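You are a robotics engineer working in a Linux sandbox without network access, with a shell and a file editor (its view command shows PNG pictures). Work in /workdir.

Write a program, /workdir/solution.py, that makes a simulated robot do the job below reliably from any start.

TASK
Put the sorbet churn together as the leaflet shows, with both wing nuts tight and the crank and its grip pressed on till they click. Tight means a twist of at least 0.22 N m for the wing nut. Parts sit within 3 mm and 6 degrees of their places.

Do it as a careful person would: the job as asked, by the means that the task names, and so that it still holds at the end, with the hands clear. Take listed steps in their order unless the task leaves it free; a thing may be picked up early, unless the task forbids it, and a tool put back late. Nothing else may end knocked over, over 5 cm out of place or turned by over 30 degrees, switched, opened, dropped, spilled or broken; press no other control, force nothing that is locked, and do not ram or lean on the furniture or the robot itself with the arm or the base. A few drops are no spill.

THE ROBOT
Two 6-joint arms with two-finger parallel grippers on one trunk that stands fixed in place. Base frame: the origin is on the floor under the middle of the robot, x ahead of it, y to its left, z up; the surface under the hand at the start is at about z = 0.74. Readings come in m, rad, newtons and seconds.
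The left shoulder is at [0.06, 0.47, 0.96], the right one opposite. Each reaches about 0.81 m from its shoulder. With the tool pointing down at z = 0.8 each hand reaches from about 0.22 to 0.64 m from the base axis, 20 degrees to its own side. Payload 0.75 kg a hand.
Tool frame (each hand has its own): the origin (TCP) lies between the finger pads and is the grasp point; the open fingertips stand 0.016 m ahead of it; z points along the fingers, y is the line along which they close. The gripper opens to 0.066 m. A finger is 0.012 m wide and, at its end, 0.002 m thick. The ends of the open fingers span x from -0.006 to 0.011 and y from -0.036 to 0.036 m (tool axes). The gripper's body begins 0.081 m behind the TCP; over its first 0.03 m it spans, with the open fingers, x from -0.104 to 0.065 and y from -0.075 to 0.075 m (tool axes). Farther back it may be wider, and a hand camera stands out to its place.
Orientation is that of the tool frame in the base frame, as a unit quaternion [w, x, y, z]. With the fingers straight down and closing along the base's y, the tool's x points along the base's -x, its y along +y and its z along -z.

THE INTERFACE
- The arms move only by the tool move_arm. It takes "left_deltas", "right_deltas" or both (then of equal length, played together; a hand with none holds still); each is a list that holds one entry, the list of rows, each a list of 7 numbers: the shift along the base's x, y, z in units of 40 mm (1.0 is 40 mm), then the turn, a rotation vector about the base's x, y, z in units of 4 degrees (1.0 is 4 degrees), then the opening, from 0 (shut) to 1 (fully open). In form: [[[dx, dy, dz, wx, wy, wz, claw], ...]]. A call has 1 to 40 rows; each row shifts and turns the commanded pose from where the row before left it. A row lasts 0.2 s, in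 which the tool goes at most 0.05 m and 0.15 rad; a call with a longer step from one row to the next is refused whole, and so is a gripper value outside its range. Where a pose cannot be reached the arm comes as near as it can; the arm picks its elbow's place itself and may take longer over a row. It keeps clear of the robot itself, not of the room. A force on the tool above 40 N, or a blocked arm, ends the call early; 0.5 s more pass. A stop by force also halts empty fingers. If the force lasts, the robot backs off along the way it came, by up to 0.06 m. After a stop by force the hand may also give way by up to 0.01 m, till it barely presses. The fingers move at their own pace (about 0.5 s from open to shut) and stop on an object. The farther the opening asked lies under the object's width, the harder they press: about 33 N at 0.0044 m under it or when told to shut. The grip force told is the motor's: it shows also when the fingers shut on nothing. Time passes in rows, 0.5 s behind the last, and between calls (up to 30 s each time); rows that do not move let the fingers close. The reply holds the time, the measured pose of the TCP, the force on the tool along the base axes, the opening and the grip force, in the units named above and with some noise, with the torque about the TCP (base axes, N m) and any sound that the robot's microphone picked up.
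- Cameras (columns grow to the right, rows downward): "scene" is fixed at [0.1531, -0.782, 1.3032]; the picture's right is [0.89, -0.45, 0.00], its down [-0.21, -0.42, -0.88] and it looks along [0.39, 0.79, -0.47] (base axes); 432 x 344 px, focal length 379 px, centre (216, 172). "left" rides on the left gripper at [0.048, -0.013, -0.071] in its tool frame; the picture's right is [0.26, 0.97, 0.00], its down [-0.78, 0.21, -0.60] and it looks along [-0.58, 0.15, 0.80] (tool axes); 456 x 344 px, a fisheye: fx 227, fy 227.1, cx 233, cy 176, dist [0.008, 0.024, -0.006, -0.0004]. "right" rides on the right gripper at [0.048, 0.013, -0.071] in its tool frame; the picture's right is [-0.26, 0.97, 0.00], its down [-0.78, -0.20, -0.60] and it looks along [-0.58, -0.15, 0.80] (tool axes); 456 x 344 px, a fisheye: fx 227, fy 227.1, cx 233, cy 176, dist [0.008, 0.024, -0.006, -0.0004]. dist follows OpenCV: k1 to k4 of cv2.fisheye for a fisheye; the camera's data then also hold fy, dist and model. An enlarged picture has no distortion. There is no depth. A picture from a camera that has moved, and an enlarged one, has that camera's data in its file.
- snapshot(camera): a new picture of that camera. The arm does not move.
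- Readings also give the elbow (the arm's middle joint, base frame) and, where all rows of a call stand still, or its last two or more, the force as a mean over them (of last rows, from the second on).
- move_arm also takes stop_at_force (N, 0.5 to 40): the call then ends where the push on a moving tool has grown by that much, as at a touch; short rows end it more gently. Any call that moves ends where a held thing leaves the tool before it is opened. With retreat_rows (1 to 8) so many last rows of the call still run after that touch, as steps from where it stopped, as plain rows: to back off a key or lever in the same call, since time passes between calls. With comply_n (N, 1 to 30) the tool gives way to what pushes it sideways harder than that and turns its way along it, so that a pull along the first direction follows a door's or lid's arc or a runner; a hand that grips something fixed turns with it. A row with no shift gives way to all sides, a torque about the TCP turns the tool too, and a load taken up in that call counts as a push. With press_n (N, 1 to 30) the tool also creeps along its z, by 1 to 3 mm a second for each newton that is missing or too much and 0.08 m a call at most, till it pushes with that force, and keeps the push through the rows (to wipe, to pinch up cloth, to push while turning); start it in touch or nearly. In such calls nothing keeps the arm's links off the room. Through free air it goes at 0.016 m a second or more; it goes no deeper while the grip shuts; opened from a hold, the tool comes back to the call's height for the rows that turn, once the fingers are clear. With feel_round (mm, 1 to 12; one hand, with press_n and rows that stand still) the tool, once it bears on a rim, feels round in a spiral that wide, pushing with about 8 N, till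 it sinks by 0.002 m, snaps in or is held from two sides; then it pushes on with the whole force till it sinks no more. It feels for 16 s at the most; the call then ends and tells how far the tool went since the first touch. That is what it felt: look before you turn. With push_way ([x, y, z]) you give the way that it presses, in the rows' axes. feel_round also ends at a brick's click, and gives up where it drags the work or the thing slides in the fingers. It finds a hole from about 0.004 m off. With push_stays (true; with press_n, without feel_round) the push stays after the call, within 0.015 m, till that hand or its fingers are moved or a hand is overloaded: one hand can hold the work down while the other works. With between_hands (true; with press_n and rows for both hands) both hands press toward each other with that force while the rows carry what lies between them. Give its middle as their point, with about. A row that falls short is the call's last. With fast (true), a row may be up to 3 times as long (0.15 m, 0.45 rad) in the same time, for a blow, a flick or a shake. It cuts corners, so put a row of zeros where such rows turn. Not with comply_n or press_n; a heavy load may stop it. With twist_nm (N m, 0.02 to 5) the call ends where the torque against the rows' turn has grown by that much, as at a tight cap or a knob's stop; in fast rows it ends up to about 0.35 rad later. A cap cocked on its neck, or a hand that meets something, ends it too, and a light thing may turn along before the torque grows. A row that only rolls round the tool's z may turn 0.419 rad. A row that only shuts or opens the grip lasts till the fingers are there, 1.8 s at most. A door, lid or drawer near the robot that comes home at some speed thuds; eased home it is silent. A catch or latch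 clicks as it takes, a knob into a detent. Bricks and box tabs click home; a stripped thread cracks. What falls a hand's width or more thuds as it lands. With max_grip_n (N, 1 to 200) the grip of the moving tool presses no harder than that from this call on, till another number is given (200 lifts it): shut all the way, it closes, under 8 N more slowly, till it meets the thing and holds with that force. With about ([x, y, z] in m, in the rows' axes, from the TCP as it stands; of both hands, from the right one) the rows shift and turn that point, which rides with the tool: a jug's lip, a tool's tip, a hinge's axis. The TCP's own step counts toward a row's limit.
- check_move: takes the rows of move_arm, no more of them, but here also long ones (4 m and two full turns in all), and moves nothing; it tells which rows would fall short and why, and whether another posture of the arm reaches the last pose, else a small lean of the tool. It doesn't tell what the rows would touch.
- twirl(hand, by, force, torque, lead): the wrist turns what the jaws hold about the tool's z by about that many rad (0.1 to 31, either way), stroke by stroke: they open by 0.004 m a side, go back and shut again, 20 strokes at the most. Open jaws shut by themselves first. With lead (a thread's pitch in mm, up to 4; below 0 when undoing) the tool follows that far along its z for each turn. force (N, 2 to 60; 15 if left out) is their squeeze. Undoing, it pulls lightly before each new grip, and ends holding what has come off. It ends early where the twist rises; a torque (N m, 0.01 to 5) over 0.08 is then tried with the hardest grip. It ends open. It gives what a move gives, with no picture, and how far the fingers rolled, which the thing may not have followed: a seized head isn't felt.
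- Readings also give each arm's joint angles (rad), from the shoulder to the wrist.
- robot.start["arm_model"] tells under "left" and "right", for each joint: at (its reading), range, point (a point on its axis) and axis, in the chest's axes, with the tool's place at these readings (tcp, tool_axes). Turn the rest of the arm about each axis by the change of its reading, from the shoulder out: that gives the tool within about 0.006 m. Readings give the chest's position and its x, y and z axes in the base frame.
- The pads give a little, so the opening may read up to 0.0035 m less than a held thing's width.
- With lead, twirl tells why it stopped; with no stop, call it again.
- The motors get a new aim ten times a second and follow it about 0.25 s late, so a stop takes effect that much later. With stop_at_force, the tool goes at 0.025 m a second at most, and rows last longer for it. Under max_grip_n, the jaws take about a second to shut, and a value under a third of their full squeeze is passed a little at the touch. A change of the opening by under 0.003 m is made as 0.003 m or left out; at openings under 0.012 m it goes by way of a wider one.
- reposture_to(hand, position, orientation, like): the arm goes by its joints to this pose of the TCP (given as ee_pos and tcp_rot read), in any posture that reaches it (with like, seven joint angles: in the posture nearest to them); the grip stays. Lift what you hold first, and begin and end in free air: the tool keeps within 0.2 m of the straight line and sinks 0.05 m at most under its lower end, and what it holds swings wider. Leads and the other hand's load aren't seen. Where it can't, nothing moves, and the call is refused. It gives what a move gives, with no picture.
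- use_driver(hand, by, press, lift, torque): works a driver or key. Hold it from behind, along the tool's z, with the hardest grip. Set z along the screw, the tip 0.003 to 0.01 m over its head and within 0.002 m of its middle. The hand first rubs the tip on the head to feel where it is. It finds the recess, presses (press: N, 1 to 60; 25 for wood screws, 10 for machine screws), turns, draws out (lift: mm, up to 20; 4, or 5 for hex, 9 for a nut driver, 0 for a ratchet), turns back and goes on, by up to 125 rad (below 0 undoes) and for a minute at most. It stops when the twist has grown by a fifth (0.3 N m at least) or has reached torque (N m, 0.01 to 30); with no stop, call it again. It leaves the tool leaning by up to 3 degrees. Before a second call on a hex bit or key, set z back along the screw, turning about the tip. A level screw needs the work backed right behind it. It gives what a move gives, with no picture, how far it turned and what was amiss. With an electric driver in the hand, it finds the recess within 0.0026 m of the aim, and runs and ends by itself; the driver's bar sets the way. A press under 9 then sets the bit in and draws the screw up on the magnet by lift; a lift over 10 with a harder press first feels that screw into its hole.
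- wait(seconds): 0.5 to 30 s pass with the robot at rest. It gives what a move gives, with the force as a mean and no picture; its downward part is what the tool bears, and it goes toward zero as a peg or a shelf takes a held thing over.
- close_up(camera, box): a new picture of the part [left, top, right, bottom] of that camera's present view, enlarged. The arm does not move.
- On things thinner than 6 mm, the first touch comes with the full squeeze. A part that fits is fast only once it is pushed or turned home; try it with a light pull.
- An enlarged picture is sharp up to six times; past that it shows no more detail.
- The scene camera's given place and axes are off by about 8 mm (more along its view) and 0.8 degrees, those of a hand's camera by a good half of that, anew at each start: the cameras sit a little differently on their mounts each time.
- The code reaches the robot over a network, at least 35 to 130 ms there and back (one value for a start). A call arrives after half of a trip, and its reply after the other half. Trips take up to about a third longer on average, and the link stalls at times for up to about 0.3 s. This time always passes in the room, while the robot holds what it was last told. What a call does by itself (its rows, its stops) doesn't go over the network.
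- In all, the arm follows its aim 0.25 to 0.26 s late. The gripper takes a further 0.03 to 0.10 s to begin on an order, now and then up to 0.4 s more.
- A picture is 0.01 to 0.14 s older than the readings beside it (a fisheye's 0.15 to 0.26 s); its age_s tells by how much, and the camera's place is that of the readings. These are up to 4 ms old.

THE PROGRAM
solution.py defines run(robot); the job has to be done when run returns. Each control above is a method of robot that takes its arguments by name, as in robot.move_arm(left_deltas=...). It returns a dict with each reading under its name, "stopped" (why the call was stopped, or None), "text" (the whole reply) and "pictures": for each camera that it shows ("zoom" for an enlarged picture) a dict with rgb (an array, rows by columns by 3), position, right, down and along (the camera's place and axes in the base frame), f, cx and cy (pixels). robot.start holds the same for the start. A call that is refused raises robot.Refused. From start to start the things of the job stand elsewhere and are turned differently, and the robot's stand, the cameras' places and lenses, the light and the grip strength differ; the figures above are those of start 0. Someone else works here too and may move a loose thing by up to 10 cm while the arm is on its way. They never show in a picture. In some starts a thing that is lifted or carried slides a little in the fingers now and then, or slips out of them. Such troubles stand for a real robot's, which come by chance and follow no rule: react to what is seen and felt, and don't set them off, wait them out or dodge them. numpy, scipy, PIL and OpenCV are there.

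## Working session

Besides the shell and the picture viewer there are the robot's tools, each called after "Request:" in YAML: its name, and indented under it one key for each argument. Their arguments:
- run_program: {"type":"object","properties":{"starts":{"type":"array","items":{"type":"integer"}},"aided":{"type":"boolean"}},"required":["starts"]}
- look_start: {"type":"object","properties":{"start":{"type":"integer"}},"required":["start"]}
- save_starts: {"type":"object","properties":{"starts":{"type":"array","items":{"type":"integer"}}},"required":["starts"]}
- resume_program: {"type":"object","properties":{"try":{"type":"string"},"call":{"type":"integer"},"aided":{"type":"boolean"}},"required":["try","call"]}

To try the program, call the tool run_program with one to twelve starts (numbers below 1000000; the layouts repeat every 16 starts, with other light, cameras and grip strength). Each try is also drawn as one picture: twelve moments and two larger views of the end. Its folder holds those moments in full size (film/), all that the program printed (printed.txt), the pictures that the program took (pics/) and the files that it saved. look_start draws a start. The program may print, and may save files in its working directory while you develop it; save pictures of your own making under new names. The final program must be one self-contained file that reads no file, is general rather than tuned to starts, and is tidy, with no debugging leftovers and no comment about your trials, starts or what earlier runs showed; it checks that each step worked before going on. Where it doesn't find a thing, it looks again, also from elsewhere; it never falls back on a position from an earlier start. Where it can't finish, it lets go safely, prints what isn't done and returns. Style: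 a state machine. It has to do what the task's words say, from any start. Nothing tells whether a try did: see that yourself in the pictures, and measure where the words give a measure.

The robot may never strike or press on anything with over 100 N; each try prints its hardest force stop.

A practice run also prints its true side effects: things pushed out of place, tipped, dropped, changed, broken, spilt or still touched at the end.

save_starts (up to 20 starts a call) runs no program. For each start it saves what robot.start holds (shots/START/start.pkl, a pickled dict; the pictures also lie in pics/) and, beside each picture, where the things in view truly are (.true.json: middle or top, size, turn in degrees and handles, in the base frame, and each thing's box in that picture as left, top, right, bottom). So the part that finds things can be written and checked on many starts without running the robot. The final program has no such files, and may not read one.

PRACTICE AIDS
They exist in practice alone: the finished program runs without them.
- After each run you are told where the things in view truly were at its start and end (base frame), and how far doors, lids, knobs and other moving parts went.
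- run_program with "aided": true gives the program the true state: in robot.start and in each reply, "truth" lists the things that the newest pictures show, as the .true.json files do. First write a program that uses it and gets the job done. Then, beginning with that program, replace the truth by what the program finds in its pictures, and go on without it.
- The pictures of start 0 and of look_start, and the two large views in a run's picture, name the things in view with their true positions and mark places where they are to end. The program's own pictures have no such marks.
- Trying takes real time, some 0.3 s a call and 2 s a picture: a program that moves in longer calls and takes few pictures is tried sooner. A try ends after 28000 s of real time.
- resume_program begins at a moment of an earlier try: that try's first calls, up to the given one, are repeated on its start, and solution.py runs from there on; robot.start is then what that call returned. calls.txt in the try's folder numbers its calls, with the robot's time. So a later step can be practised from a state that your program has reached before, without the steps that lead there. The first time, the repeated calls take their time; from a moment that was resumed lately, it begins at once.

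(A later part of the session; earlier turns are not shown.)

Request:
run_program:
  starts: [0]
  aided: true

```text
start 0: the program ran to its end; ended at 1 s after 15 calls; force stops 0; side effects: none; picture: runs/003_start0/film.png
truly, at the start (base frame, m): churn tub middle [0.607, 0.059, 0.839], turned -90.0 degrees; churn can middle [0.417, -0.118, 0.804], turned -3.0 degrees; cold pack middle [0.686, -0.181, 0.814], turned 107.0 degrees; cold pack middle [0.411, 0.018, 0.814], turned -108.0 degrees; cold pack middle [0.439, -0.211, 0.814], turned 5.0 degrees; cold pack middle [0.42, 0.164, 0.814], turned -138.0 degrees; dasher middle [0.588, 0.401, 0.747], turned -90.0 degrees; can lid middle [0.563, -0.135, 0.755], turned -84.0 degrees; churn bridge middle [0.532, 0.281, 0.749], turned -178.0 degrees; brass bush middle [0.583, -0.392, 0.751], turned -132.0 degrees; wing nut middle [0.672, -0.357, 0.751], turned -75.0 degrees; wing nut middle [0.379, -0.322, 0.751], turned 75.0 degrees; crank middle [0.584, -0.261, 0.751], turned -126.0 degrees; crank grip middle [0.472, -0.304, 0.754], turned -129.0 degrees
truly, at the end (base frame, m): churn tub middle [0.607, 0.059, 0.839], turned -90.0 degrees; churn can middle [0.417, -0.118, 0.804], turned -3.0 degrees; cold pack middle [0.686, -0.181, 0.814], turned 107.0 degrees; cold pack middle [0.411, 0.018, 0.814], turned -108.0 degrees; cold pack middle [0.439, -0.211, 0.814], turned 5.0 degrees; cold pack middle [0.42, 0.164, 0.814], turned -138.0 degrees; dasher middle [0.588, 0.401, 0.747], turned -90.0 degrees; can lid middle [0.563, -0.135, 0.755], turned -84.0 degrees; churn bridge middle [0.532, 0.281, 0.749], turned -178.0 degrees; brass bush middle [0.583, -0.392, 0.751], turned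 -132.0 degrees; wing nut middle [0.672, -0.357, 0.751], turned -75.0 degrees; wing nut middle [0.379, -0.322, 0.751], turned 75.0 degrees; crank middle [0.584, -0.261, 0.751], turned -126.0 degrees; crank grip middle [0.472, -0.304, 0.754], turned -129.0 degrees
': 170.1, 'cy': 219.5, 'age_s': 0.051, 'rgb': (344, 432, 3)}
3.28 times; it has an f, cx and cy of its own
8 scene [130, 125, 210, 190] ['zoom'] {'position': array([ 0.1531, -0.782 ,  1.3032]), 'right': array([ 0.8948, -0.4465,  0.    ]), 'down': array([-0.2114, -0.4236, -0.8808]), 'along': array([ 0.3933,  0.7881, -0.4735]), 'f': 2003.4, 'cx': 459.4, 'cy': 248.7, 'age_s': 0.035, 'rgb': (344, 432, 3)}
5.29 times; it has an f, cx and cy of its own
9 scene [160, 170, 270, 275] ['zoom'] {'position': array([ 0.1531, -0.782 ,  1.3032]), 'right': array([ 0.8948, -0.4465,  0.    ]), 'down': array([-0.2114, -0.4236, -0.8808]), 'along': array([ 0.3933,  0.7881, -0.4735]), 'f': 1240.2, 'cx': 219.3, 'cy': 6.6, 'age_s': 0.038, 'rgb': (344, 432, 3)}
3.28 times; it has an f, cx and cy of its own
10 scene [195, 225, 300, 320] ['zoom'] {'position': array([ 0.1531, -0.782 ,  1.3032]), 'right': array([ 0.8948, -0.4465,  0.    ]), 'down': array([-0.2114, -0.4236, -0.8808]), 'along': array([ 0.3933,  0.7881, -0.4735]), 'f': 1370.8, 'cx': 101.9, 'cy': -191.9, 'age_s': 0.041, 'rgb': (344, 432, 3)}
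3.62 times; it has an f, cx and cy of its own
11 scene [265, 225, 360, 310] ['zoom'] {'position': array([ 0.1531, -0.782 ,  1.3032]), 'right': array([ 0.8948, -0.4465,  0.    ]), 'down': array([-0.2114, -0.4236, -0.8808]), 'along': array([ 0.3933,  0.7881, -0.4735]), 'f': 1532.0, 'cx': -174.5, 'cy': -214.5, 'age_s': 0.024, 'rgb': (344, 432, 3)}
4.05 times; it has an f, cx and cy of its own
12 right [195, 230, 360, 344] ['zoom'] {'position': array([ 0.2675, -0.1463,  1.1299]), 'right': array([ 0.2545,  0.9671, -0.0102]), 'down': array([ 0.7812, -0.1994,  0.5917]), 'along': array([ 0.5701, -0.1586, -0.8061]), 'f': 464.7, 'cx': 95.3, 'cy': -67.4, 'age_s': 0.202, 'rgb': (456, 456, 3)}
2.05 times; it has an f, cx and cy of its own
13 left [90, 150, 230, 295] ['zoom'] {'position': array([0.2719, 0.136 , 1.1113]), 'right': array([-0.2536,  0.9672,  0.0147]), 'down': array([0.7831, 0.1965, 0.5899]), 'along': array([ 0.5678,  0.1611, -0.8073]), 'f': 569.0, 'cx': 460.5, 'cy': 74.8, 'age_s': 0.213, 'rgb': (456, 456, 3)}
2.51 times; it has an f, cx and cy of its own
14 left [230, 120, 330, 260] ['zoom'] {'position': array([0.2719, 0.136 , 1.1113]), 'right': array([-0.2536,  0.9672,  0.0147]), 'down': array([0.7831, 0.1965, 0.5899]), 'along': array([ 0.5678,  0.1611, -0.8073]), 'f': 670.4, 'cx': 72.6, 'cy': 179.1, 'age_s': 0.226, 'rgb': (456, 456, 3)}
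2.95 times; it has an f, cx and cy of its own
```

```bash
cd /workdir; ls runs/003_start0 runs/003_start0/pics; cat runs/003_start0/calls.txt; cat > mont.py <<'E'
import sys
from PIL import Image, ImageDraw
def mont(files,out,cols=3,scale=1.0,labels=True):
    ims=[Image.open(f).convert('RGB') if isinstance(f,str) else Image.fromarray(f) for f in files]
    ims=[i.resize((int(i.width*scale),int(i.height*scale)),Image.LANCZOS) for i in ims]
    w=max(i.width for i in ims);h=max(i.height for i in ims)
    rows=(len(ims)+cols-1)//cols
    M=Image.new('RGB',(w*cols,h*rows))
    d=ImageDraw.Draw(M)
    for k,i in enumerate(ims):
        M.paste(i,((k%cols)*w,(k//cols)*h))
        if labels and isinstance(files[k],str): d.text(((k%cols)*w+2,(k//cols)*h+2),files[k][-34:],fill=(255,0,255))
    M.save(out)
if __name__=='__main__':
    mont(sys.argv[4:],sys.argv[1],int(sys.argv[2]),float(sys.argv[3]))
E
mkdir -p v; python3 mont.py v/a.png 3 1.3 $(ls runs/003_start0/pics/*zoom*.png | head -7); python3 mont.py v/b.png 3 1.3 $(ls runs/003_start0/pics/*zoom*.png | tail -8)
```

```text
runs/003_start0:
calls.txt
film
film.png
pics
printed.txt
solution.py

runs/003_start0/pics:
000_left.json
000_left.png
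000_right.json
000_right.png
000_scene.json
000_scene.png
001_zoom.json
001_zoom.png
002_zoom.json
002_zoom.png
003_zoom.json
003_zoom.png
004_zoom.json
004_zoom.png
005_zoom.json
005_zoom.png
006_zoom.json
006_zoom.png
007_zoom.json
007_zoom.png
008_zoom.json
008_zoom.png
009_zoom.json
009_zoom.png
010_zoom.json
010_zoom.png
011_zoom.json
011_zoom.png
012_zoom.json
012_zoom.png
013_zoom.json
013_zoom.png
014_zoom.json
014_zoom.png
015_zoom.json
015_zoom.png
1 0.1 s close_up
2 0.1 s close_up
3 0.2 s close_up
4 0.2 s close_up
5 0.3 s close_up
6 0.3 s close_up
7 0.4 s close_up
8 0.5 s close_up
9 0.5 s close_up
10 0.6 s close_up
11 0.7 s close_up
12 0.7 s close_up
13 0.8 s close_up
14 0.8 s close_up
15 0.9 s close_up
```

View /workdir/v/a.png

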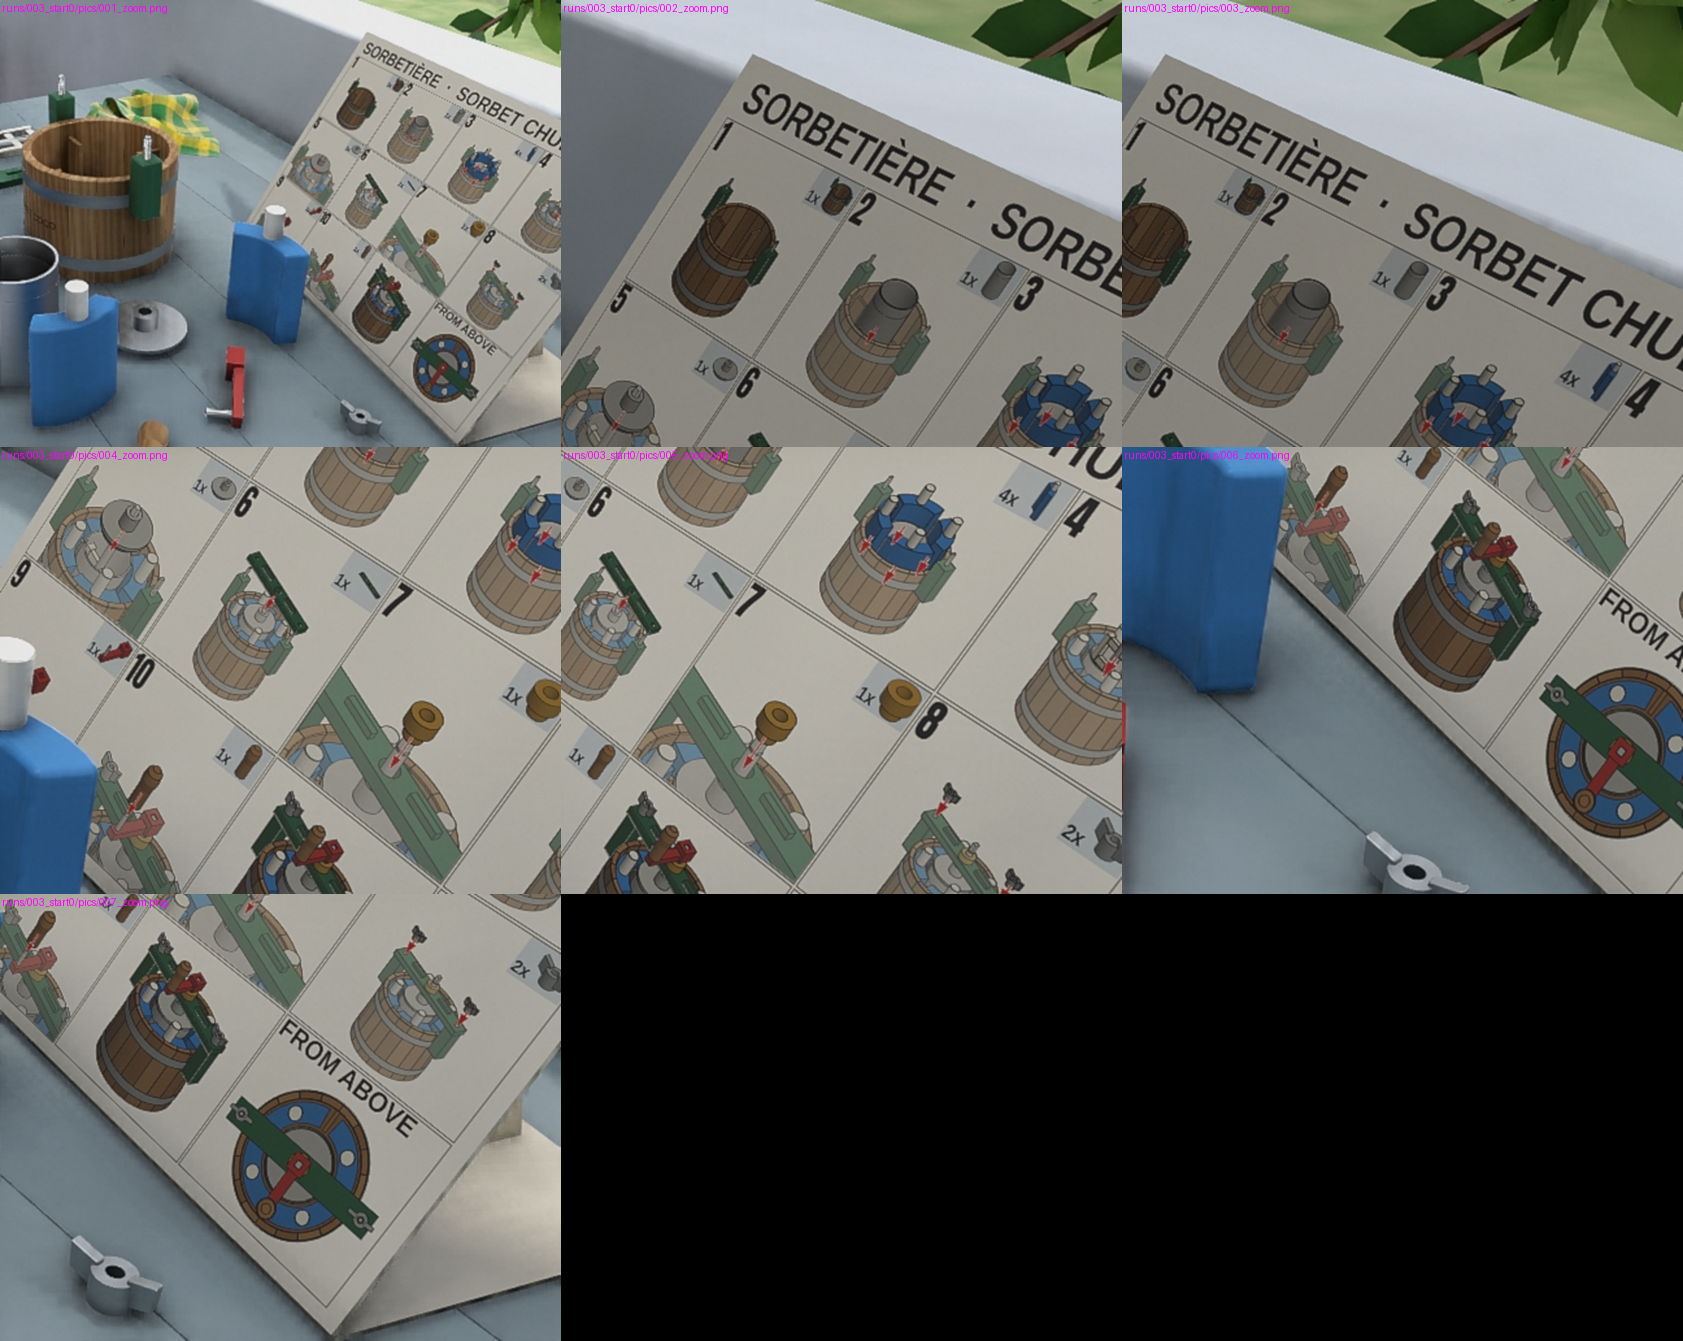

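View /workdir/v/b.png

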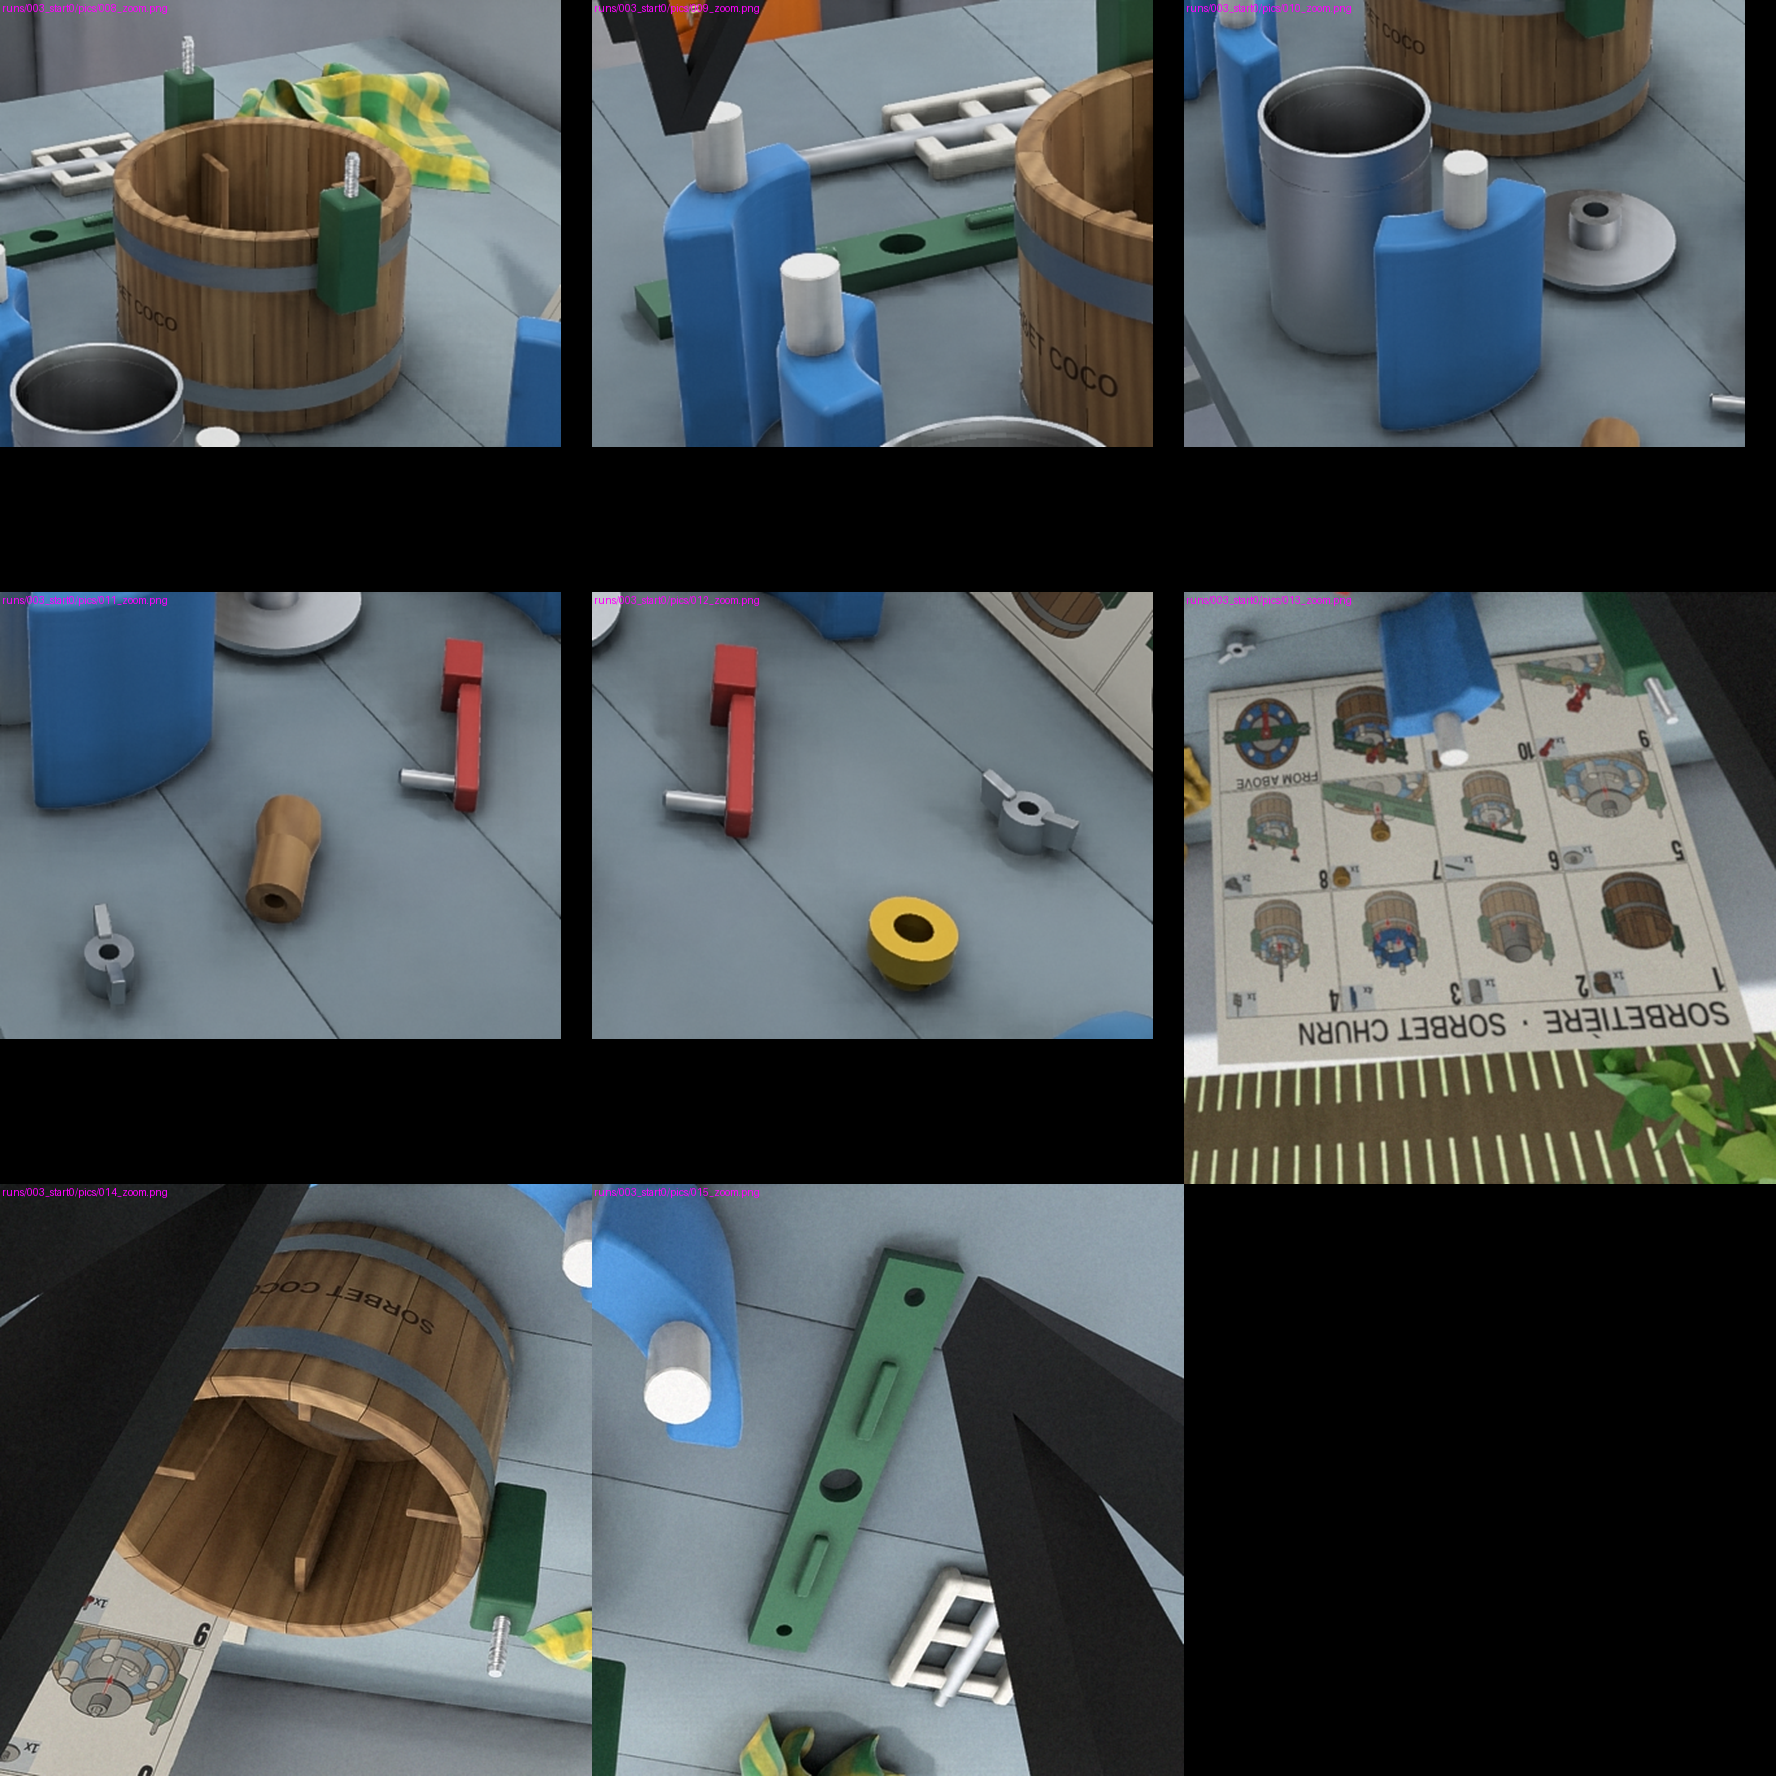

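```bash
cd /workdir; python3 mont.py v/a.png 4 1.0 $(for i in $(seq 0 15); do echo shots/$i/pics/000_scene.png; done)
```

```text
(no output)
```

View /workdir/v/a.png

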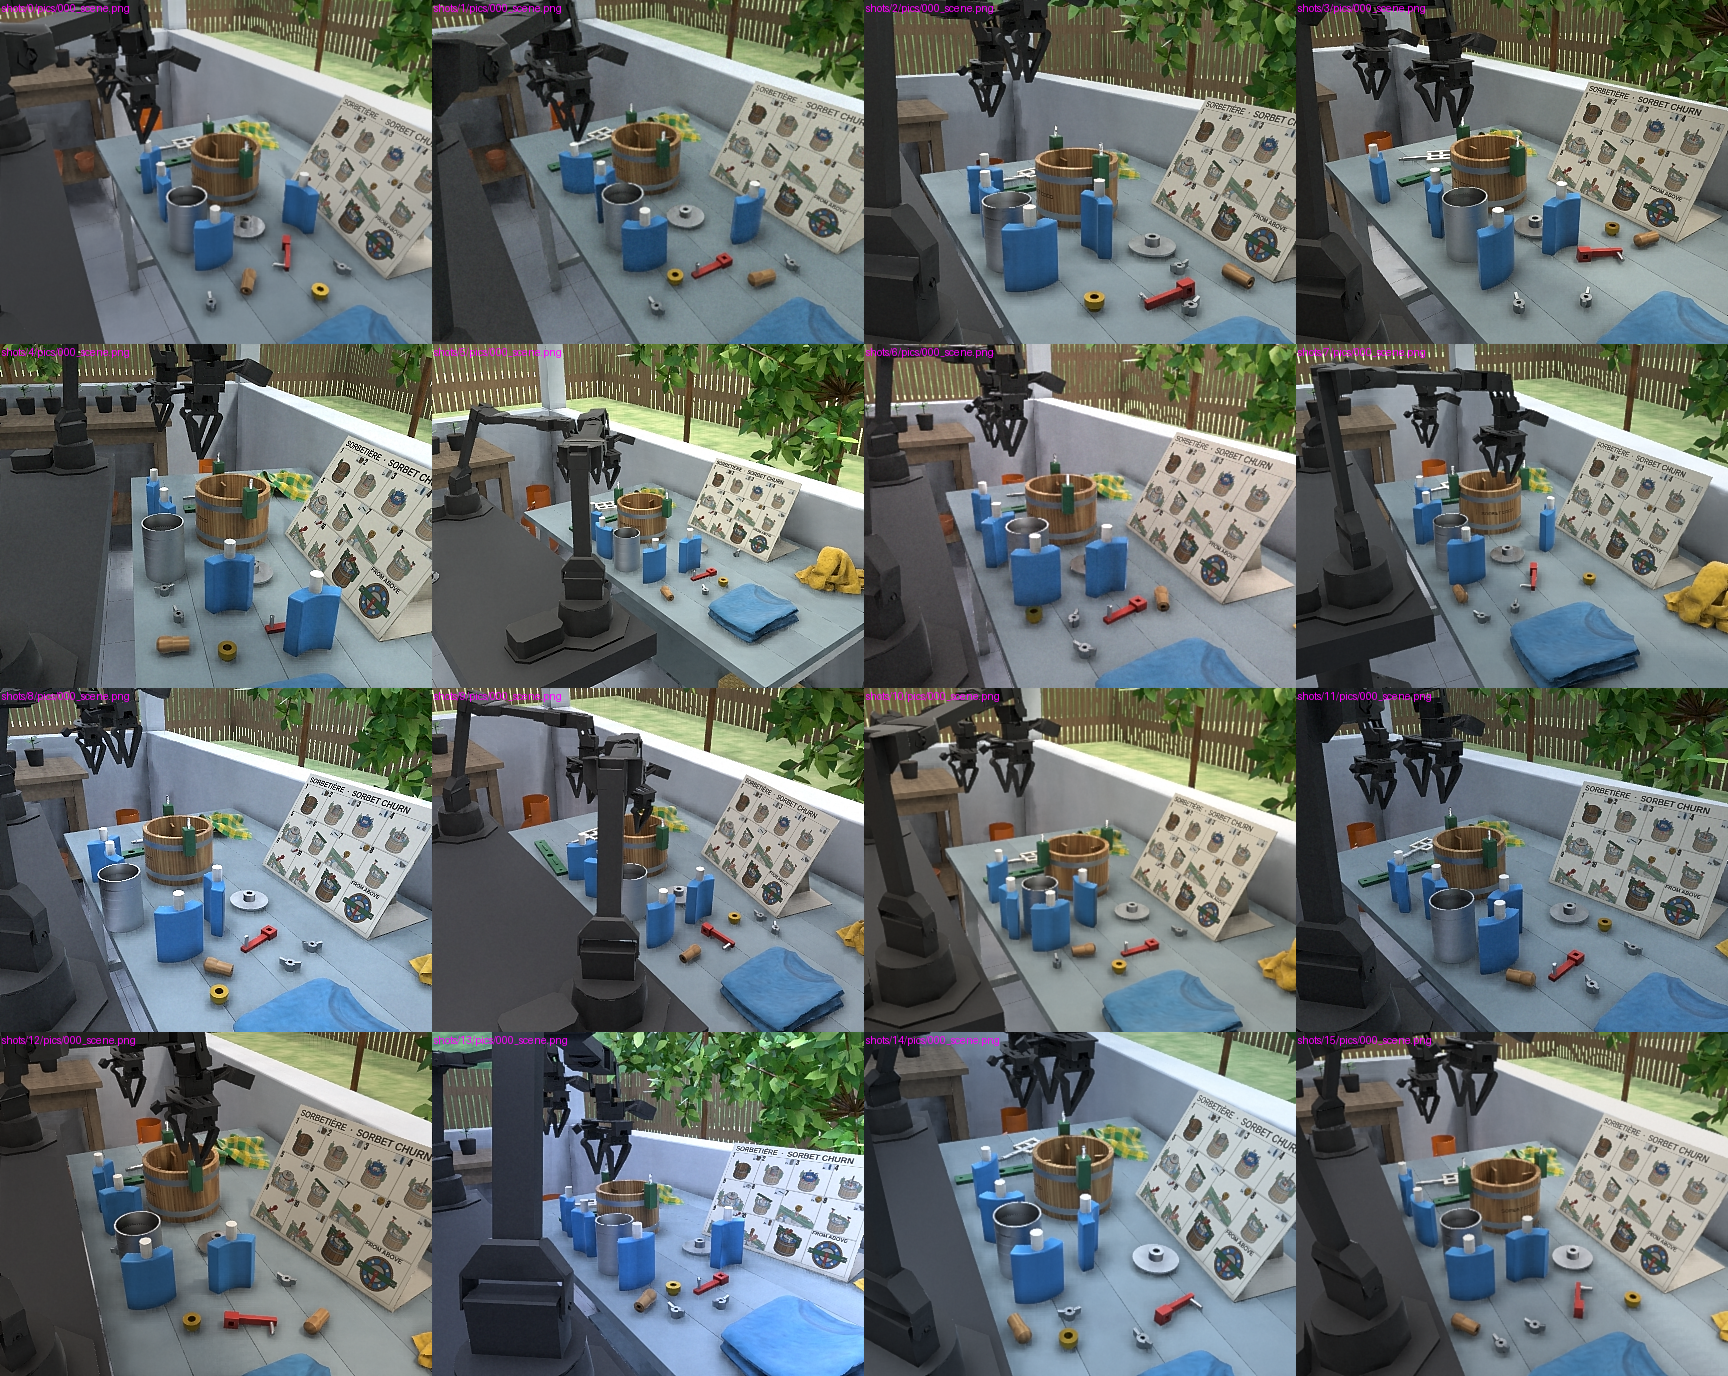

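```bash
cd /workdir
python3 - <<'E'
import pickle, numpy as np
from scipy.spatial.transform import Rotation as Ro
np.set_printoptions(precision=4,suppress=True)
for s in (0,1,5):
  d=pickle.load(open(f'shots/{s}/start.pkl','rb'))
  for h in ('left','right'):
    m=d['arm_model'][h]
    P=np.array(m['point']);A=np.array(m['axis']);at=np.array(m['at'])
    idx=[0,1,3,4,5,6]
    P=P[idx].copy();A=A[idx].copy();at=at[idx];tcp=np.array(m['tcp']);R=np.array(m['tool_axes']).T
    for i in range(6):
        Ri=Ro.from_rotvec(-at[i]*A[i]).as_matrix()
        for j in range(i+1,6):
            P[j]=P[i]+Ri@(P[j]-P[i]);A[j]=Ri@A[j]
        tcp=P[i]+Ri@(tcp-P[i]);R=Ri@R
    if s==0: print(h);print(np.c_[P,A]);print(R)
    print(tcp)
    c=d['pictures'][h]; q=d[h+'_tcp_rot'];Rt=Ro.from_quat(q,scalar_first=True).as_matrix()
    print(' cam',Rt.T@(c['position']-d[h+'_ee_pos']),Rt.T@c['right'],Rt.T@c['along'],c['f'],c['fy'],c['cx'],c['cy'],c['dist'],c['rgb'].shape)
for s in range(16):
  d=pickle.load(open(f'shots/{s}/start.pkl','rb'))
  c=d['pictures']['scene'];print(s,c['position'],c['f'],c['rgb'].shape,d['left_ee_pos'],d['right_ee_pos'],d['chest position'],d['pictures']['left']['f'],d['pictures']['right']['f'])
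E
```

```text
left
[[ 0.06    0.47   -0.048   0.      0.     -1.    ]
 [ 0.06    0.47    0.      0.0001  1.      0.    ]
 [ 0.1196  0.47    0.3     0.0001  1.      0.    ]
 [ 0.1196  0.47    0.5    -0.0001 -0.0001 -1.    ]
 [ 0.1196  0.47    0.6     0.0001  1.     -0.0001]
 [ 0.1196  0.47    0.7049  0.     -0.0001 -1.    ]]
[[ 1.      0.0008 -0.0008]
 [-0.0008  1.      0.0001]
 [ 0.0007 -0.0001  1.    ]]
[0.1195 0.47   0.7999]
 cam [ 0.049  -0.0124 -0.0714] [ 0.2573  0.9663 -0.0005] [-0.5752  0.1536  0.8035] 227.0 227.1 233.0 176.0 [ 0.008   0.024  -0.006  -0.0004] (344, 456, 3)
right
[[ 0.06   -0.47   -0.0481  0.      0.      1.    ]
 [ 0.06   -0.47    0.      0.      1.      0.    ]
 [ 0.1195 -0.47    0.3     0.      1.     -0.    ]
 [ 0.1195 -0.47    0.5001 -0.0001 -0.      1.    ]
 [ 0.1195 -0.47    0.6001  0.0001  1.      0.    ]
 [ 0.1195 -0.47    0.7048 -0.0001 -0.      1.    ]]
[[ 1.     -0.0008 -0.0009]
 [ 0.0009  1.     -0.    ]
 [ 0.0009  0.      1.    ]]
[ 0.1195 -0.4701  0.7998]
 cam [ 0.0483  0.0125 -0.071 ] [-0.2547  0.967   0.0009] [-0.5771 -0.1529  0.8023] 227.0 227.1 233.0 176.0 [ 0.008   0.024  -0.006  -0.0004] (344, 456, 3)
[0.1195 0.47   0.7997]
 cam [ 0.0471 -0.0122 -0.0714] [ 0.2558  0.9668 -0.0017] [-0.5767  0.154   0.8022] 227.0 227.1 233.0 176.0 [ 0.008   0.024  -0.006  -0.0004] (344, 456, 3)
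[ 0.1195 -0.47    0.7997]
 cam [ 0.0478  0.0133 -0.0708] [-0.256   0.9667 -0.0003] [-0.5773 -0.1525  0.8021] 227.0 227.1 233.0 176.0 [ 0.008   0.024  -0.006  -0.0004] (344, 456, 3)
[0.1194 0.47   0.7998]
 cam [ 0.0487 -0.0135 -0.0715] [0.2576 0.9663 0.0003] [-0.5755  0.1531  0.8033] 227.0 227.1 233.0 176.0 [ 0.008   0.024  -0.006  -0.0004] (344, 456, 3)
[ 0.1196 -0.47    0.7997]
 cam [ 0.0476  0.0127 -0.071 ] [-0.2557  0.9668  0.0018] [-0.5759 -0.1538  0.8029] 227.0 227.1 233.0 176.0 [ 0.008   0.024  -0.006  -0.0004] (344, 456, 3)
0 [ 0.1531 -0.782   1.3032] 378.6 (344, 432, 3) [0.3202, 0.149, 1.0396] [0.3152, -0.1596, 1.0585] [-0.0, -0.0, 0.9599] 227.0 227.0
1 [ 0.1268 -0.7685  1.3271] 386.0 (344, 432, 3) [0.3681, 0.1966, 1.0051] [0.3249, -0.1358, 1.0533] [-0.0001, -0.0, 0.9599] 227.0 227.0
2 [ 0.0568 -0.8529  1.1455] 453.2 (344, 432, 3) [0.3305, 0.1235, 1.0062] [0.3077, -0.1736, 1.1039] [-0.0001, 0.0, 0.9597] 227.0 227.0
3 [ 0.0237 -0.8663  1.2446] 420.2 (344, 432, 3) [0.3393, 0.096, 1.0336] [0.3604, -0.2097, 1.0377] [0.0001, -0.0, 0.9599] 227.0 227.0
4 [ 0.256  -0.8525  1.2288] 389.2 (344, 432, 3) [0.325, 0.1378, 1.0312] [0.3588, -0.2117, 1.0643] [0.0002, 0.0, 0.9601] 227.0 227.0
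5 [-0.4172 -1.3369  1.5245] 472.6 (344, 432, 3) [0.3409, 0.0899, 1.0035] [0.3036, -0.18, 1.0777] [0.0001, -0.0, 0.9601] 227.0 227.0
6 [ 0.1566 -0.8921  1.1919] 382.0 (344, 432, 3) [0.3352, 0.1096, 1.0045] [0.3189, -0.1504, 1.0381] [0.0001, 0.0, 0.96] 227.0 227.0
7 [ 0.0032 -1.3414  1.3758] 472.6 (344, 432, 3) [0.3512, 0.0249, 1.0044] [0.4006, -0.4165, 1.0273] [0.0001, 0.0001, 0.96] 227.0 227.0
8 [ 0.1028 -0.9415  1.2444] 387.3 (344, 432, 3) [0.2846, 0.048, 1.0599] [0.2983, -0.1888, 1.1112] [0.0001, -0.0001, 0.9601] 227.0 227.0
9 [-0.2451 -1.015   1.4594] 472.6 (344, 432, 3) [0.3319, 0.1193, 1.0047] [0.3346, -0.1113, 1.0046] [-0.0001, -0.0001, 0.9601] 227.0 227.0
10 [ 0.016  -1.2268  1.3523] 472.6 (344, 432, 3) [0.2834, 0.0543, 1.0697] [0.3148, -0.2751, 1.1286] [0.0, -0.0, 0.9598] 227.0 227.0
11 [-0.0327 -0.9171  1.2805] 420.2 (344, 432, 3) [0.3501, 0.0383, 1.0034] [0.3479, -0.2316, 1.079] [0.0, 0.0002, 0.96] 227.0 227.0
12 [ 0.1833 -0.9064  1.3213] 429.4 (344, 432, 3) [0.3425, 0.0835, 1.0421] [0.3848, -0.2465, 1.0276] [-0.0, 0.0001, 0.96] 227.0 227.0
13 [-0.0081 -0.8063  1.1594] 364.8 (344, 432, 3) [0.3191, 0.1519, 1.0644] [0.3268, -0.1327, 1.0052] [-0.0002, -0.0, 0.9601] 227.0 227.0
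14 [ 0.1161 -0.8759  1.3136] 441.5 (344, 432, 3) [0.3492, 0.045, 1.0258] [0.3395, -0.2439, 1.1007] [-0.0001, -0.0, 0.9601] 227.0 227.0
15 [ 0.0718 -0.9639  1.3046] 396.5 (344, 432, 3) [0.287, 0.0301, 1.0365] [0.2961, -0.296, 1.135] [0.0001, -0.0001, 0.9599] 227.0 227.0
```

```bash
cd /workdir; mkdir -p dev; cat > dev/kin.py <<'E'
import numpy as np
from scipy.spatial.transform import Rotation as Ro
def rv(v): return Ro.from_rotvec(v).as_matrix()
def lg(R): return Ro.from_matrix(R).as_rotvec()
def Rz(a): c,s=np.cos(a),np.sin(a); return np.array([[c,-s,0],[s,c,0],[0,0,1.]])
def Ry(a): c,s=np.cos(a),np.sin(a); return np.array([[c,0,s],[0,1.,0],[-s,0,c]])
def Rx(a): c,s=np.cos(a),np.sin(a); return np.array([[1.,0,0],[0,c,-s],[0,s,c]])
def T(R=None,p=(0,0,0)):
    M=np.eye(4); M[:3,3]=p
    if R is not None: M[:3,:3]=R
    return M
def inv(M): return T(M[:3,:3].T,-M[:3,:3].T@M[:3,3])
SH={'left':np.array([.06,.47,.96]),'right':np.array([.06,-.47,.96])}
SG={'left':-1,'right':1}
LO=np.array([-3.054,-1.815,.035,-3.054,-1.8326,-3.054]);HI=np.array([3.054,1.2217,3.1067,3.054,2.199,3.054])
def chain(h,q):
    s=SG[h];out=[]
    M=T(Rz(s*q[0]),SH[h]);out.append(M)
    M=M@T(Ry(q[1]));out.append(M)
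    M=M@T(Ry(q[2]),(.05955,0,.3));out.append(M)
    M=M@T(Rz(s*q[3]),(0,0,.2));out.append(M)
    M=M@T(Ry(q[4]),(0,0,.1));out.append(M)
    M=M@T(Rz(s*q[5]),(0,0,.1048));out.append(M)
    out.append(M@T(None,(0,0,.095)))
    return out
def fk(h,q): return chain(h,q)[-1]
def ik(h,M,flip=False):
    s=SG[h];w=M[:3,3]-.1998*M[:3,2]-SH[h]
    a=np.arctan2(w[1],w[0]);r=np.hypot(w[0],w[1]);d=np.hypot(r,w[2])
    L=np.hypot(.05955,.3);o=np.arctan2(.05955,.3)
    c=(d*d-L*L-.09)/(2*L*.3)
    if abs(c)>1: return None
    e=np.arccos(c);q2=np.arctan2(r,w[2])-np.arctan2(.3*np.sin(e),L+.3*np.cos(e))-o;q3=e+o
    W=(Rz(a)@Ry(q2+q3)).T@M[:3,:3]
    q5=np.arccos(np.clip(W[2,2],-1,1));q4=np.arctan2(W[1,2],W[0,2]);q6=np.arctan2(W[2,1],-W[2,0])
    if flip: q5=-q5;q4=(q4+2*np.pi)%(2*np.pi)-np.pi;q6=(q6+2*np.pi)%(2*np.pi)-np.pi
    return np.array([s*a,q2,q3,s*q4,q5,s*q6])
def pose(r,h): return T(Ro.from_quat(r[h+'_tcp_rot'],scalar_first=True).as_matrix(),r[h+'_ee_pos'])
def joints(r,h): return np.delete(np.array(r[h+'_joint angles']),2)
DOWN=np.diag([-1.,1,-1])
def tool(h,p,tilt=0,roll=0,az=None):
    "tool leaning outward by tilt (deg) along azimuth az (default: away from shoulder), rolled about own z"
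    if az is None: az=np.degrees(np.arctan2(p[1]-SH[h][1],p[0]-SH[h][0]))
    return T(Rz(np.radians(az))@Ry(-np.radians(tilt))@DOWN@Rz(np.radians(roll)),p)
E
cat > dev/exp.py <<'E'
import pickle,time
from kin import *
class X:
    def __init__(s,robot):
        s.rb=robot;s.r=robot.start;s.log=[];s.cmd={h:pose(s.r,h) for h in SH};s.grip={h:1. for h in SH};s.pics=[]
    def rec(s,name,kw,r):
        if 'left_ee_pos' in r: s.r=r
        s.log.append((name,kw,{k:v for k,v in r.items() if k!='pictures'},{h:s.cmd[h].copy() for h in SH}))
        return r
    def call(s,name,**kw):
        t=time.time();r=getattr(s.rb,name)(**kw);r['wall']=time.time()-t
        return s.rec(name,kw,r)
    def rows(s,A,B,g,v=.03,w=.12,hold=0,n=None):
        d=B[:3,3]-A[:3,3];r=lg(B[:3,:3]@A[:3,:3].T)
        if n is None: n=max(1,int(np.ceil(max(np.linalg.norm(d)/v,np.linalg.norm(r)/w))))
        return [list(d/n/.04)+list(np.degrees(r)/n/4)+[g]]*n+[[0]*6+[g]]*hold
    def go(s,h,M,g=None,v=.03,w=.12,hold=0,base=None,n=None,**kw):
        if g is not None: s.grip[h]=g
        rows=s.rows(s.cmd[h] if base is None else base,M,s.grip[h],v,w,hold,n);s.cmd[h]=M.copy()
        for i in range(0,len(rows),40): r=s.call('move_arm',**{h+'_deltas':[rows[i:i+40]]},**kw)
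        return r
    def err(s,h):
        M=pose(s.r,h);C=s.cmd[h]
        return np.r_[(M[:3,3]-C[:3,3])*1e3,np.degrees(lg(M[:3,:3]@C[:3,:3].T))].round(1)
    def snap(s,h,box=None,tag=''):
        r=s.call('snapshot',camera=h) if box is None else s.call('close_up',camera=h,box=box)
        p=dict(r['pictures'][h if box is None else 'zoom']);p['cam']=h;p['tag']=tag;p['truth']=r.get('truth')
        if h!='scene': p['M']=pose(s.r,h);p['q']=joints(s.r,h);p['gap']=s.r[h+'_finger_gap']
        s.pics.append(p);return p
    def save(s): pickle.dump({'log':s.log,'pics':s.pics},open('log.pkl','wb'))
E
cat > solution.py <<'E'
import sys,os
sys.path.insert(0,'/workdir/dev')
from exp import *
np.set_printoptions(precision=3,suppress=True,linewidth=200)
def run(robot):
    x=X(robot);print(os.getcwd(),[a for a in dir(robot) if a[0]!='_'])
    h='right'
    M=tool(h,(.35,-.3,1.05))
    r=x.go(h,M);print(r['text'],list(r['pictures']),r['wall'],list(r));print(x.err(h))
    for i in range(2): r=x.go(h,M);print('hold',x.err(h),r['clock'])
    r=x.call('wait',seconds=1);print(x.err(h),r['text'][:100])
    for ax in range(3):
        for d in [1]*6+[-1]*6:
            M[ax,3]+=d*.001;r=x.go(h,M);print(ax,d,x.err(h),r[h+'_wrist_force'],r['clock'])
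    for p in [(.45,-.3,1.05),(.35,-.3,1.05),(.35,-.3,.98),(.35,-.3,1.05),(.35,-.15,1.05),(.35,-.3,1.05)]:
        r=x.go(h,tool(h,p));print(p,x.err(h),r[h+'_wrist_force'],r['clock'],r['wall'])
    r=x.call('snapshot',camera='right');print(list(r),r['text'],r['wall'])
    r=x.call('close_up',camera='right',box=[200,150,260,210]);print(list(r),r['text'],r['wall'])
    r=x.call('check_move',right_deltas=[[[10,0,0,0,0,0,1]]]);print(list(r),r['text'],r['wall'])
    x.save()
E
```

```text
(no output)
```

Request:
run_program:
  starts: [0]

```text
start 0: the program ran to its end; ended at 41 s after 49 calls; force stops 0; side effects: none; picture: runs/004_start0/film.png
truly, at the start (base frame, m): churn tub middle [0.607, 0.059, 0.839], turned -90.0 degrees; churn can middle [0.417, -0.118, 0.804], turned -3.0 degrees; cold pack middle [0.686, -0.181, 0.814], turned 107.0 degrees; cold pack middle [0.411, 0.018, 0.814], turned -108.0 degrees; cold pack middle [0.439, -0.211, 0.814], turned 5.0 degrees; cold pack middle [0.42, 0.164, 0.814], turned -138.0 degrees; dasher middle [0.588, 0.401, 0.747], turned -90.0 degrees; can lid middle [0.563, -0.135, 0.755], turned -84.0 degrees; churn bridge middle [0.532, 0.281, 0.749], turned -178.0 degrees; brass bush middle [0.583, -0.392, 0.751], turned -132.0 degrees; wing nut middle [0.672, -0.357, 0.751], turned -75.0 degrees; wing nut middle [0.379, -0.322, 0.751], turned 75.0 degrees; crank middle [0.584, -0.261, 0.751], turned -126.0 degrees; crank grip middle [0.472, -0.304, 0.754], turned -129.0 degrees
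truly, at the end (base frame, m): churn tub middle [0.607, 0.059, 0.839], turned -90.0 degrees; churn can middle [0.417, -0.118, 0.804], turned -3.0 degrees; cold pack middle [0.686, -0.181, 0.814], turned 107.0 degrees; cold pack middle [0.411, 0.018, 0.814], turned -108.0 degrees; cold pack middle [0.439, -0.211, 0.814], turned 5.0 degrees; cold pack middle [0.42, 0.164, 0.814], turned -138.0 degrees; dasher middle [0.588, 0.401, 0.747], turned -90.0 degrees; can lid middle [0.563, -0.135, 0.755], turned -84.0 degrees; churn bridge middle [0.532, 0.281, 0.749], turned -178.0 degrees; brass bush middle [0.583, -0.392, 0.751], turned -132.0 degrees; wing nut middle [0.672, -0.357, 0.751], turned -75.0 degrees; wing nut middle [0.379, -0.322, 0.751], turned 75.0 degrees; crank middle [0.584, -0.261, 0.751], turned -126.0 degrees; crank grip middle [0.472, -0.304, 0.754], turned -129.0 degrees; folded blue t-shirt middle [0.531, -0.555, 0.771], turned -89.0 degrees; folded blue t-shirt middle [0.53, -0.563, 0.75], turned -91.0 degrees
 0.8  0. ] [6.1, 2.5, 5.1] 13.2
0 -1 [ 2.1 -0.7  0.3  0.2  0.9 -0.1] [7.8, 4.2, 3.7] 14.0
1 1 [ 1.8 -1.   0.4  0.2  0.9 -0.1] [7.0, 3.5, 1.6] 14.8
1 1 [ 1.2 -1.3  0.3  0.2  0.9 -0.1] [6.3, 3.2, 1.9] 15.5
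1 1 [ 0.5 -0.7  0.3  0.2  0.9 -0.1] [3.1, 1.5, 0.5] 16.3
1 1 [ 0.2 -1.2  0.3  0.2  0.9 -0.1] [1.1, -0.1, -1.1] 17.1
1 1 [-0.3 -1.2  0.5  0.2  0.9  0. ] [-2.7, -1.3, -2.5] 17.8
1 1 [-0.2 -2.1  0.6  0.3  0.8  0. ] [-3.4, -2.1, -3.1] 18.6
1 -1 [-0.2 -1.1  0.7  0.3  0.8  0. ] [-2.0, -2.3, -2.2] 19.3
1 -1 [-0.2 -0.1  0.7  0.3  0.8  0. ] [2.2, 2.1, 1.8] 20.1
1 -1 [0.  0.6 0.7 0.3 0.8 0. ] [3.2, 1.7, 1.6] 20.9
1 -1 [ 0.4  0.7  0.7  0.3  0.8 -0.1] [6.4, 5.4, 3.4] 21.6
1 -1 [ 0.9  1.   0.7  0.3  0.8 -0.1] [7.0, 4.4, 4.1] 22.4
1 -1 [ 0.3  1.2  0.2  0.2  0.9 -0.1] [6.6, 4.6, 4.1] 23.2
2 1 [ 0.8  0.4 -1.   0.2  0.9 -0.1] [4.2, 2.5, -0.9] 23.9
2 1 [ 0.6  0.3 -1.9  0.2  1.  -0.1] [1.5, 1.2, -3.4] 24.7
2 1 [ 0.2  0.2 -2.8  0.1  1.2 -0.1] [0.4, 0.2, -5.8] 25.5
2 1 [-0.1 -0.1 -3.2  0.1  1.2 -0.1] [-0.6, 0.5, -5.6] 26.2
2 1 [ 0.2 -0.1 -3.   0.2  1.1 -0.1] [-0.9, -0.3, -6.7] 27.0
2 1 [ 0.2 -0.2 -2.9  0.1  1.2 -0.1] [-1.0, -0.1, -4.6] 27.7
2 -1 [ 0.3 -0.2 -1.7  0.2  1.1 -0.1] [1.4, 1.7, -2.0] 28.5
2 -1 [ 0.3 -0.2 -0.6  0.2  1.1 -0.1] [3.5, 3.1, 0.0] 29.2
2 -1 [ 0.5 -0.1  0.4  0.2  1.  -0.1] [5.8, 2.6, 2.9] 30.0
2 -1 [ 1.   0.2  0.5  0.2  0.9 -0.1] [6.8, 4.5, 4.2] 30.8
2 -1 [ 1.   0.1  1.4  0.2  0.9 -0.1] [7.7, 5.0, 4.5] 31.5
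2 -1 [ 0.8  0.   1.4  0.2  0.9 -0.1] [6.0, 4.2, 4.5] 32.3
(0.45, -0.3, 1.05) [-1.6  0.7 -0.1  0.6  0.6  0.3] [-9.9, -3.5, -5.5] 33.6 1.7876708507537842
(0.35, -0.3, 1.05) [ 2.   0.2 -0.1  0.2  0.9 -0.1] [8.7, 5.1, 3.9] 35.0 1.7793025970458984
(0.35, -0.3, 0.98) [ 0.1 -0.8  5.7  0.7  0.1 -0.2] [-0.2, 1.1, 4.2] 36.2 1.2201416492462158
(0.35, -0.3, 1.05) [-0.6 -0.7 -5.6  0.   1.2  0. ] [2.0, 1.1, -5.4] 37.3 1.047591209411621
(0.35, -0.15, 1.05) [-0.6 -1.2 -0.2  0.5  0.7 -0. ] [-7.7, -9.4, -6.1] 38.9 1.8721880912780762
(0.35, -0.3, 1.05) [ 1.5  1.2 -0.7  0.5  1.   0. ] [9.5, 5.5, 4.0] 40.5 1.3507542610168457
['stopped', 'text', 'taken', 'pictures', 'wall'] taken 1.426313877105713
['stopped', 'text', '7.49 times; it has an f, cx and cy of its own', 'pictures', 'wall'] 7.49 times; it has an f, cx and cy of its own 1.0151073932647705
['stopped', 'text', 'right hand would fall short', 'pictures', 'wall'] right hand would fall short: row 1 (row 1: the arm is stretched; short by 0.187 m and 0.0 rad; no clear posture reaches the last pose from here) 0.2896728515625
```

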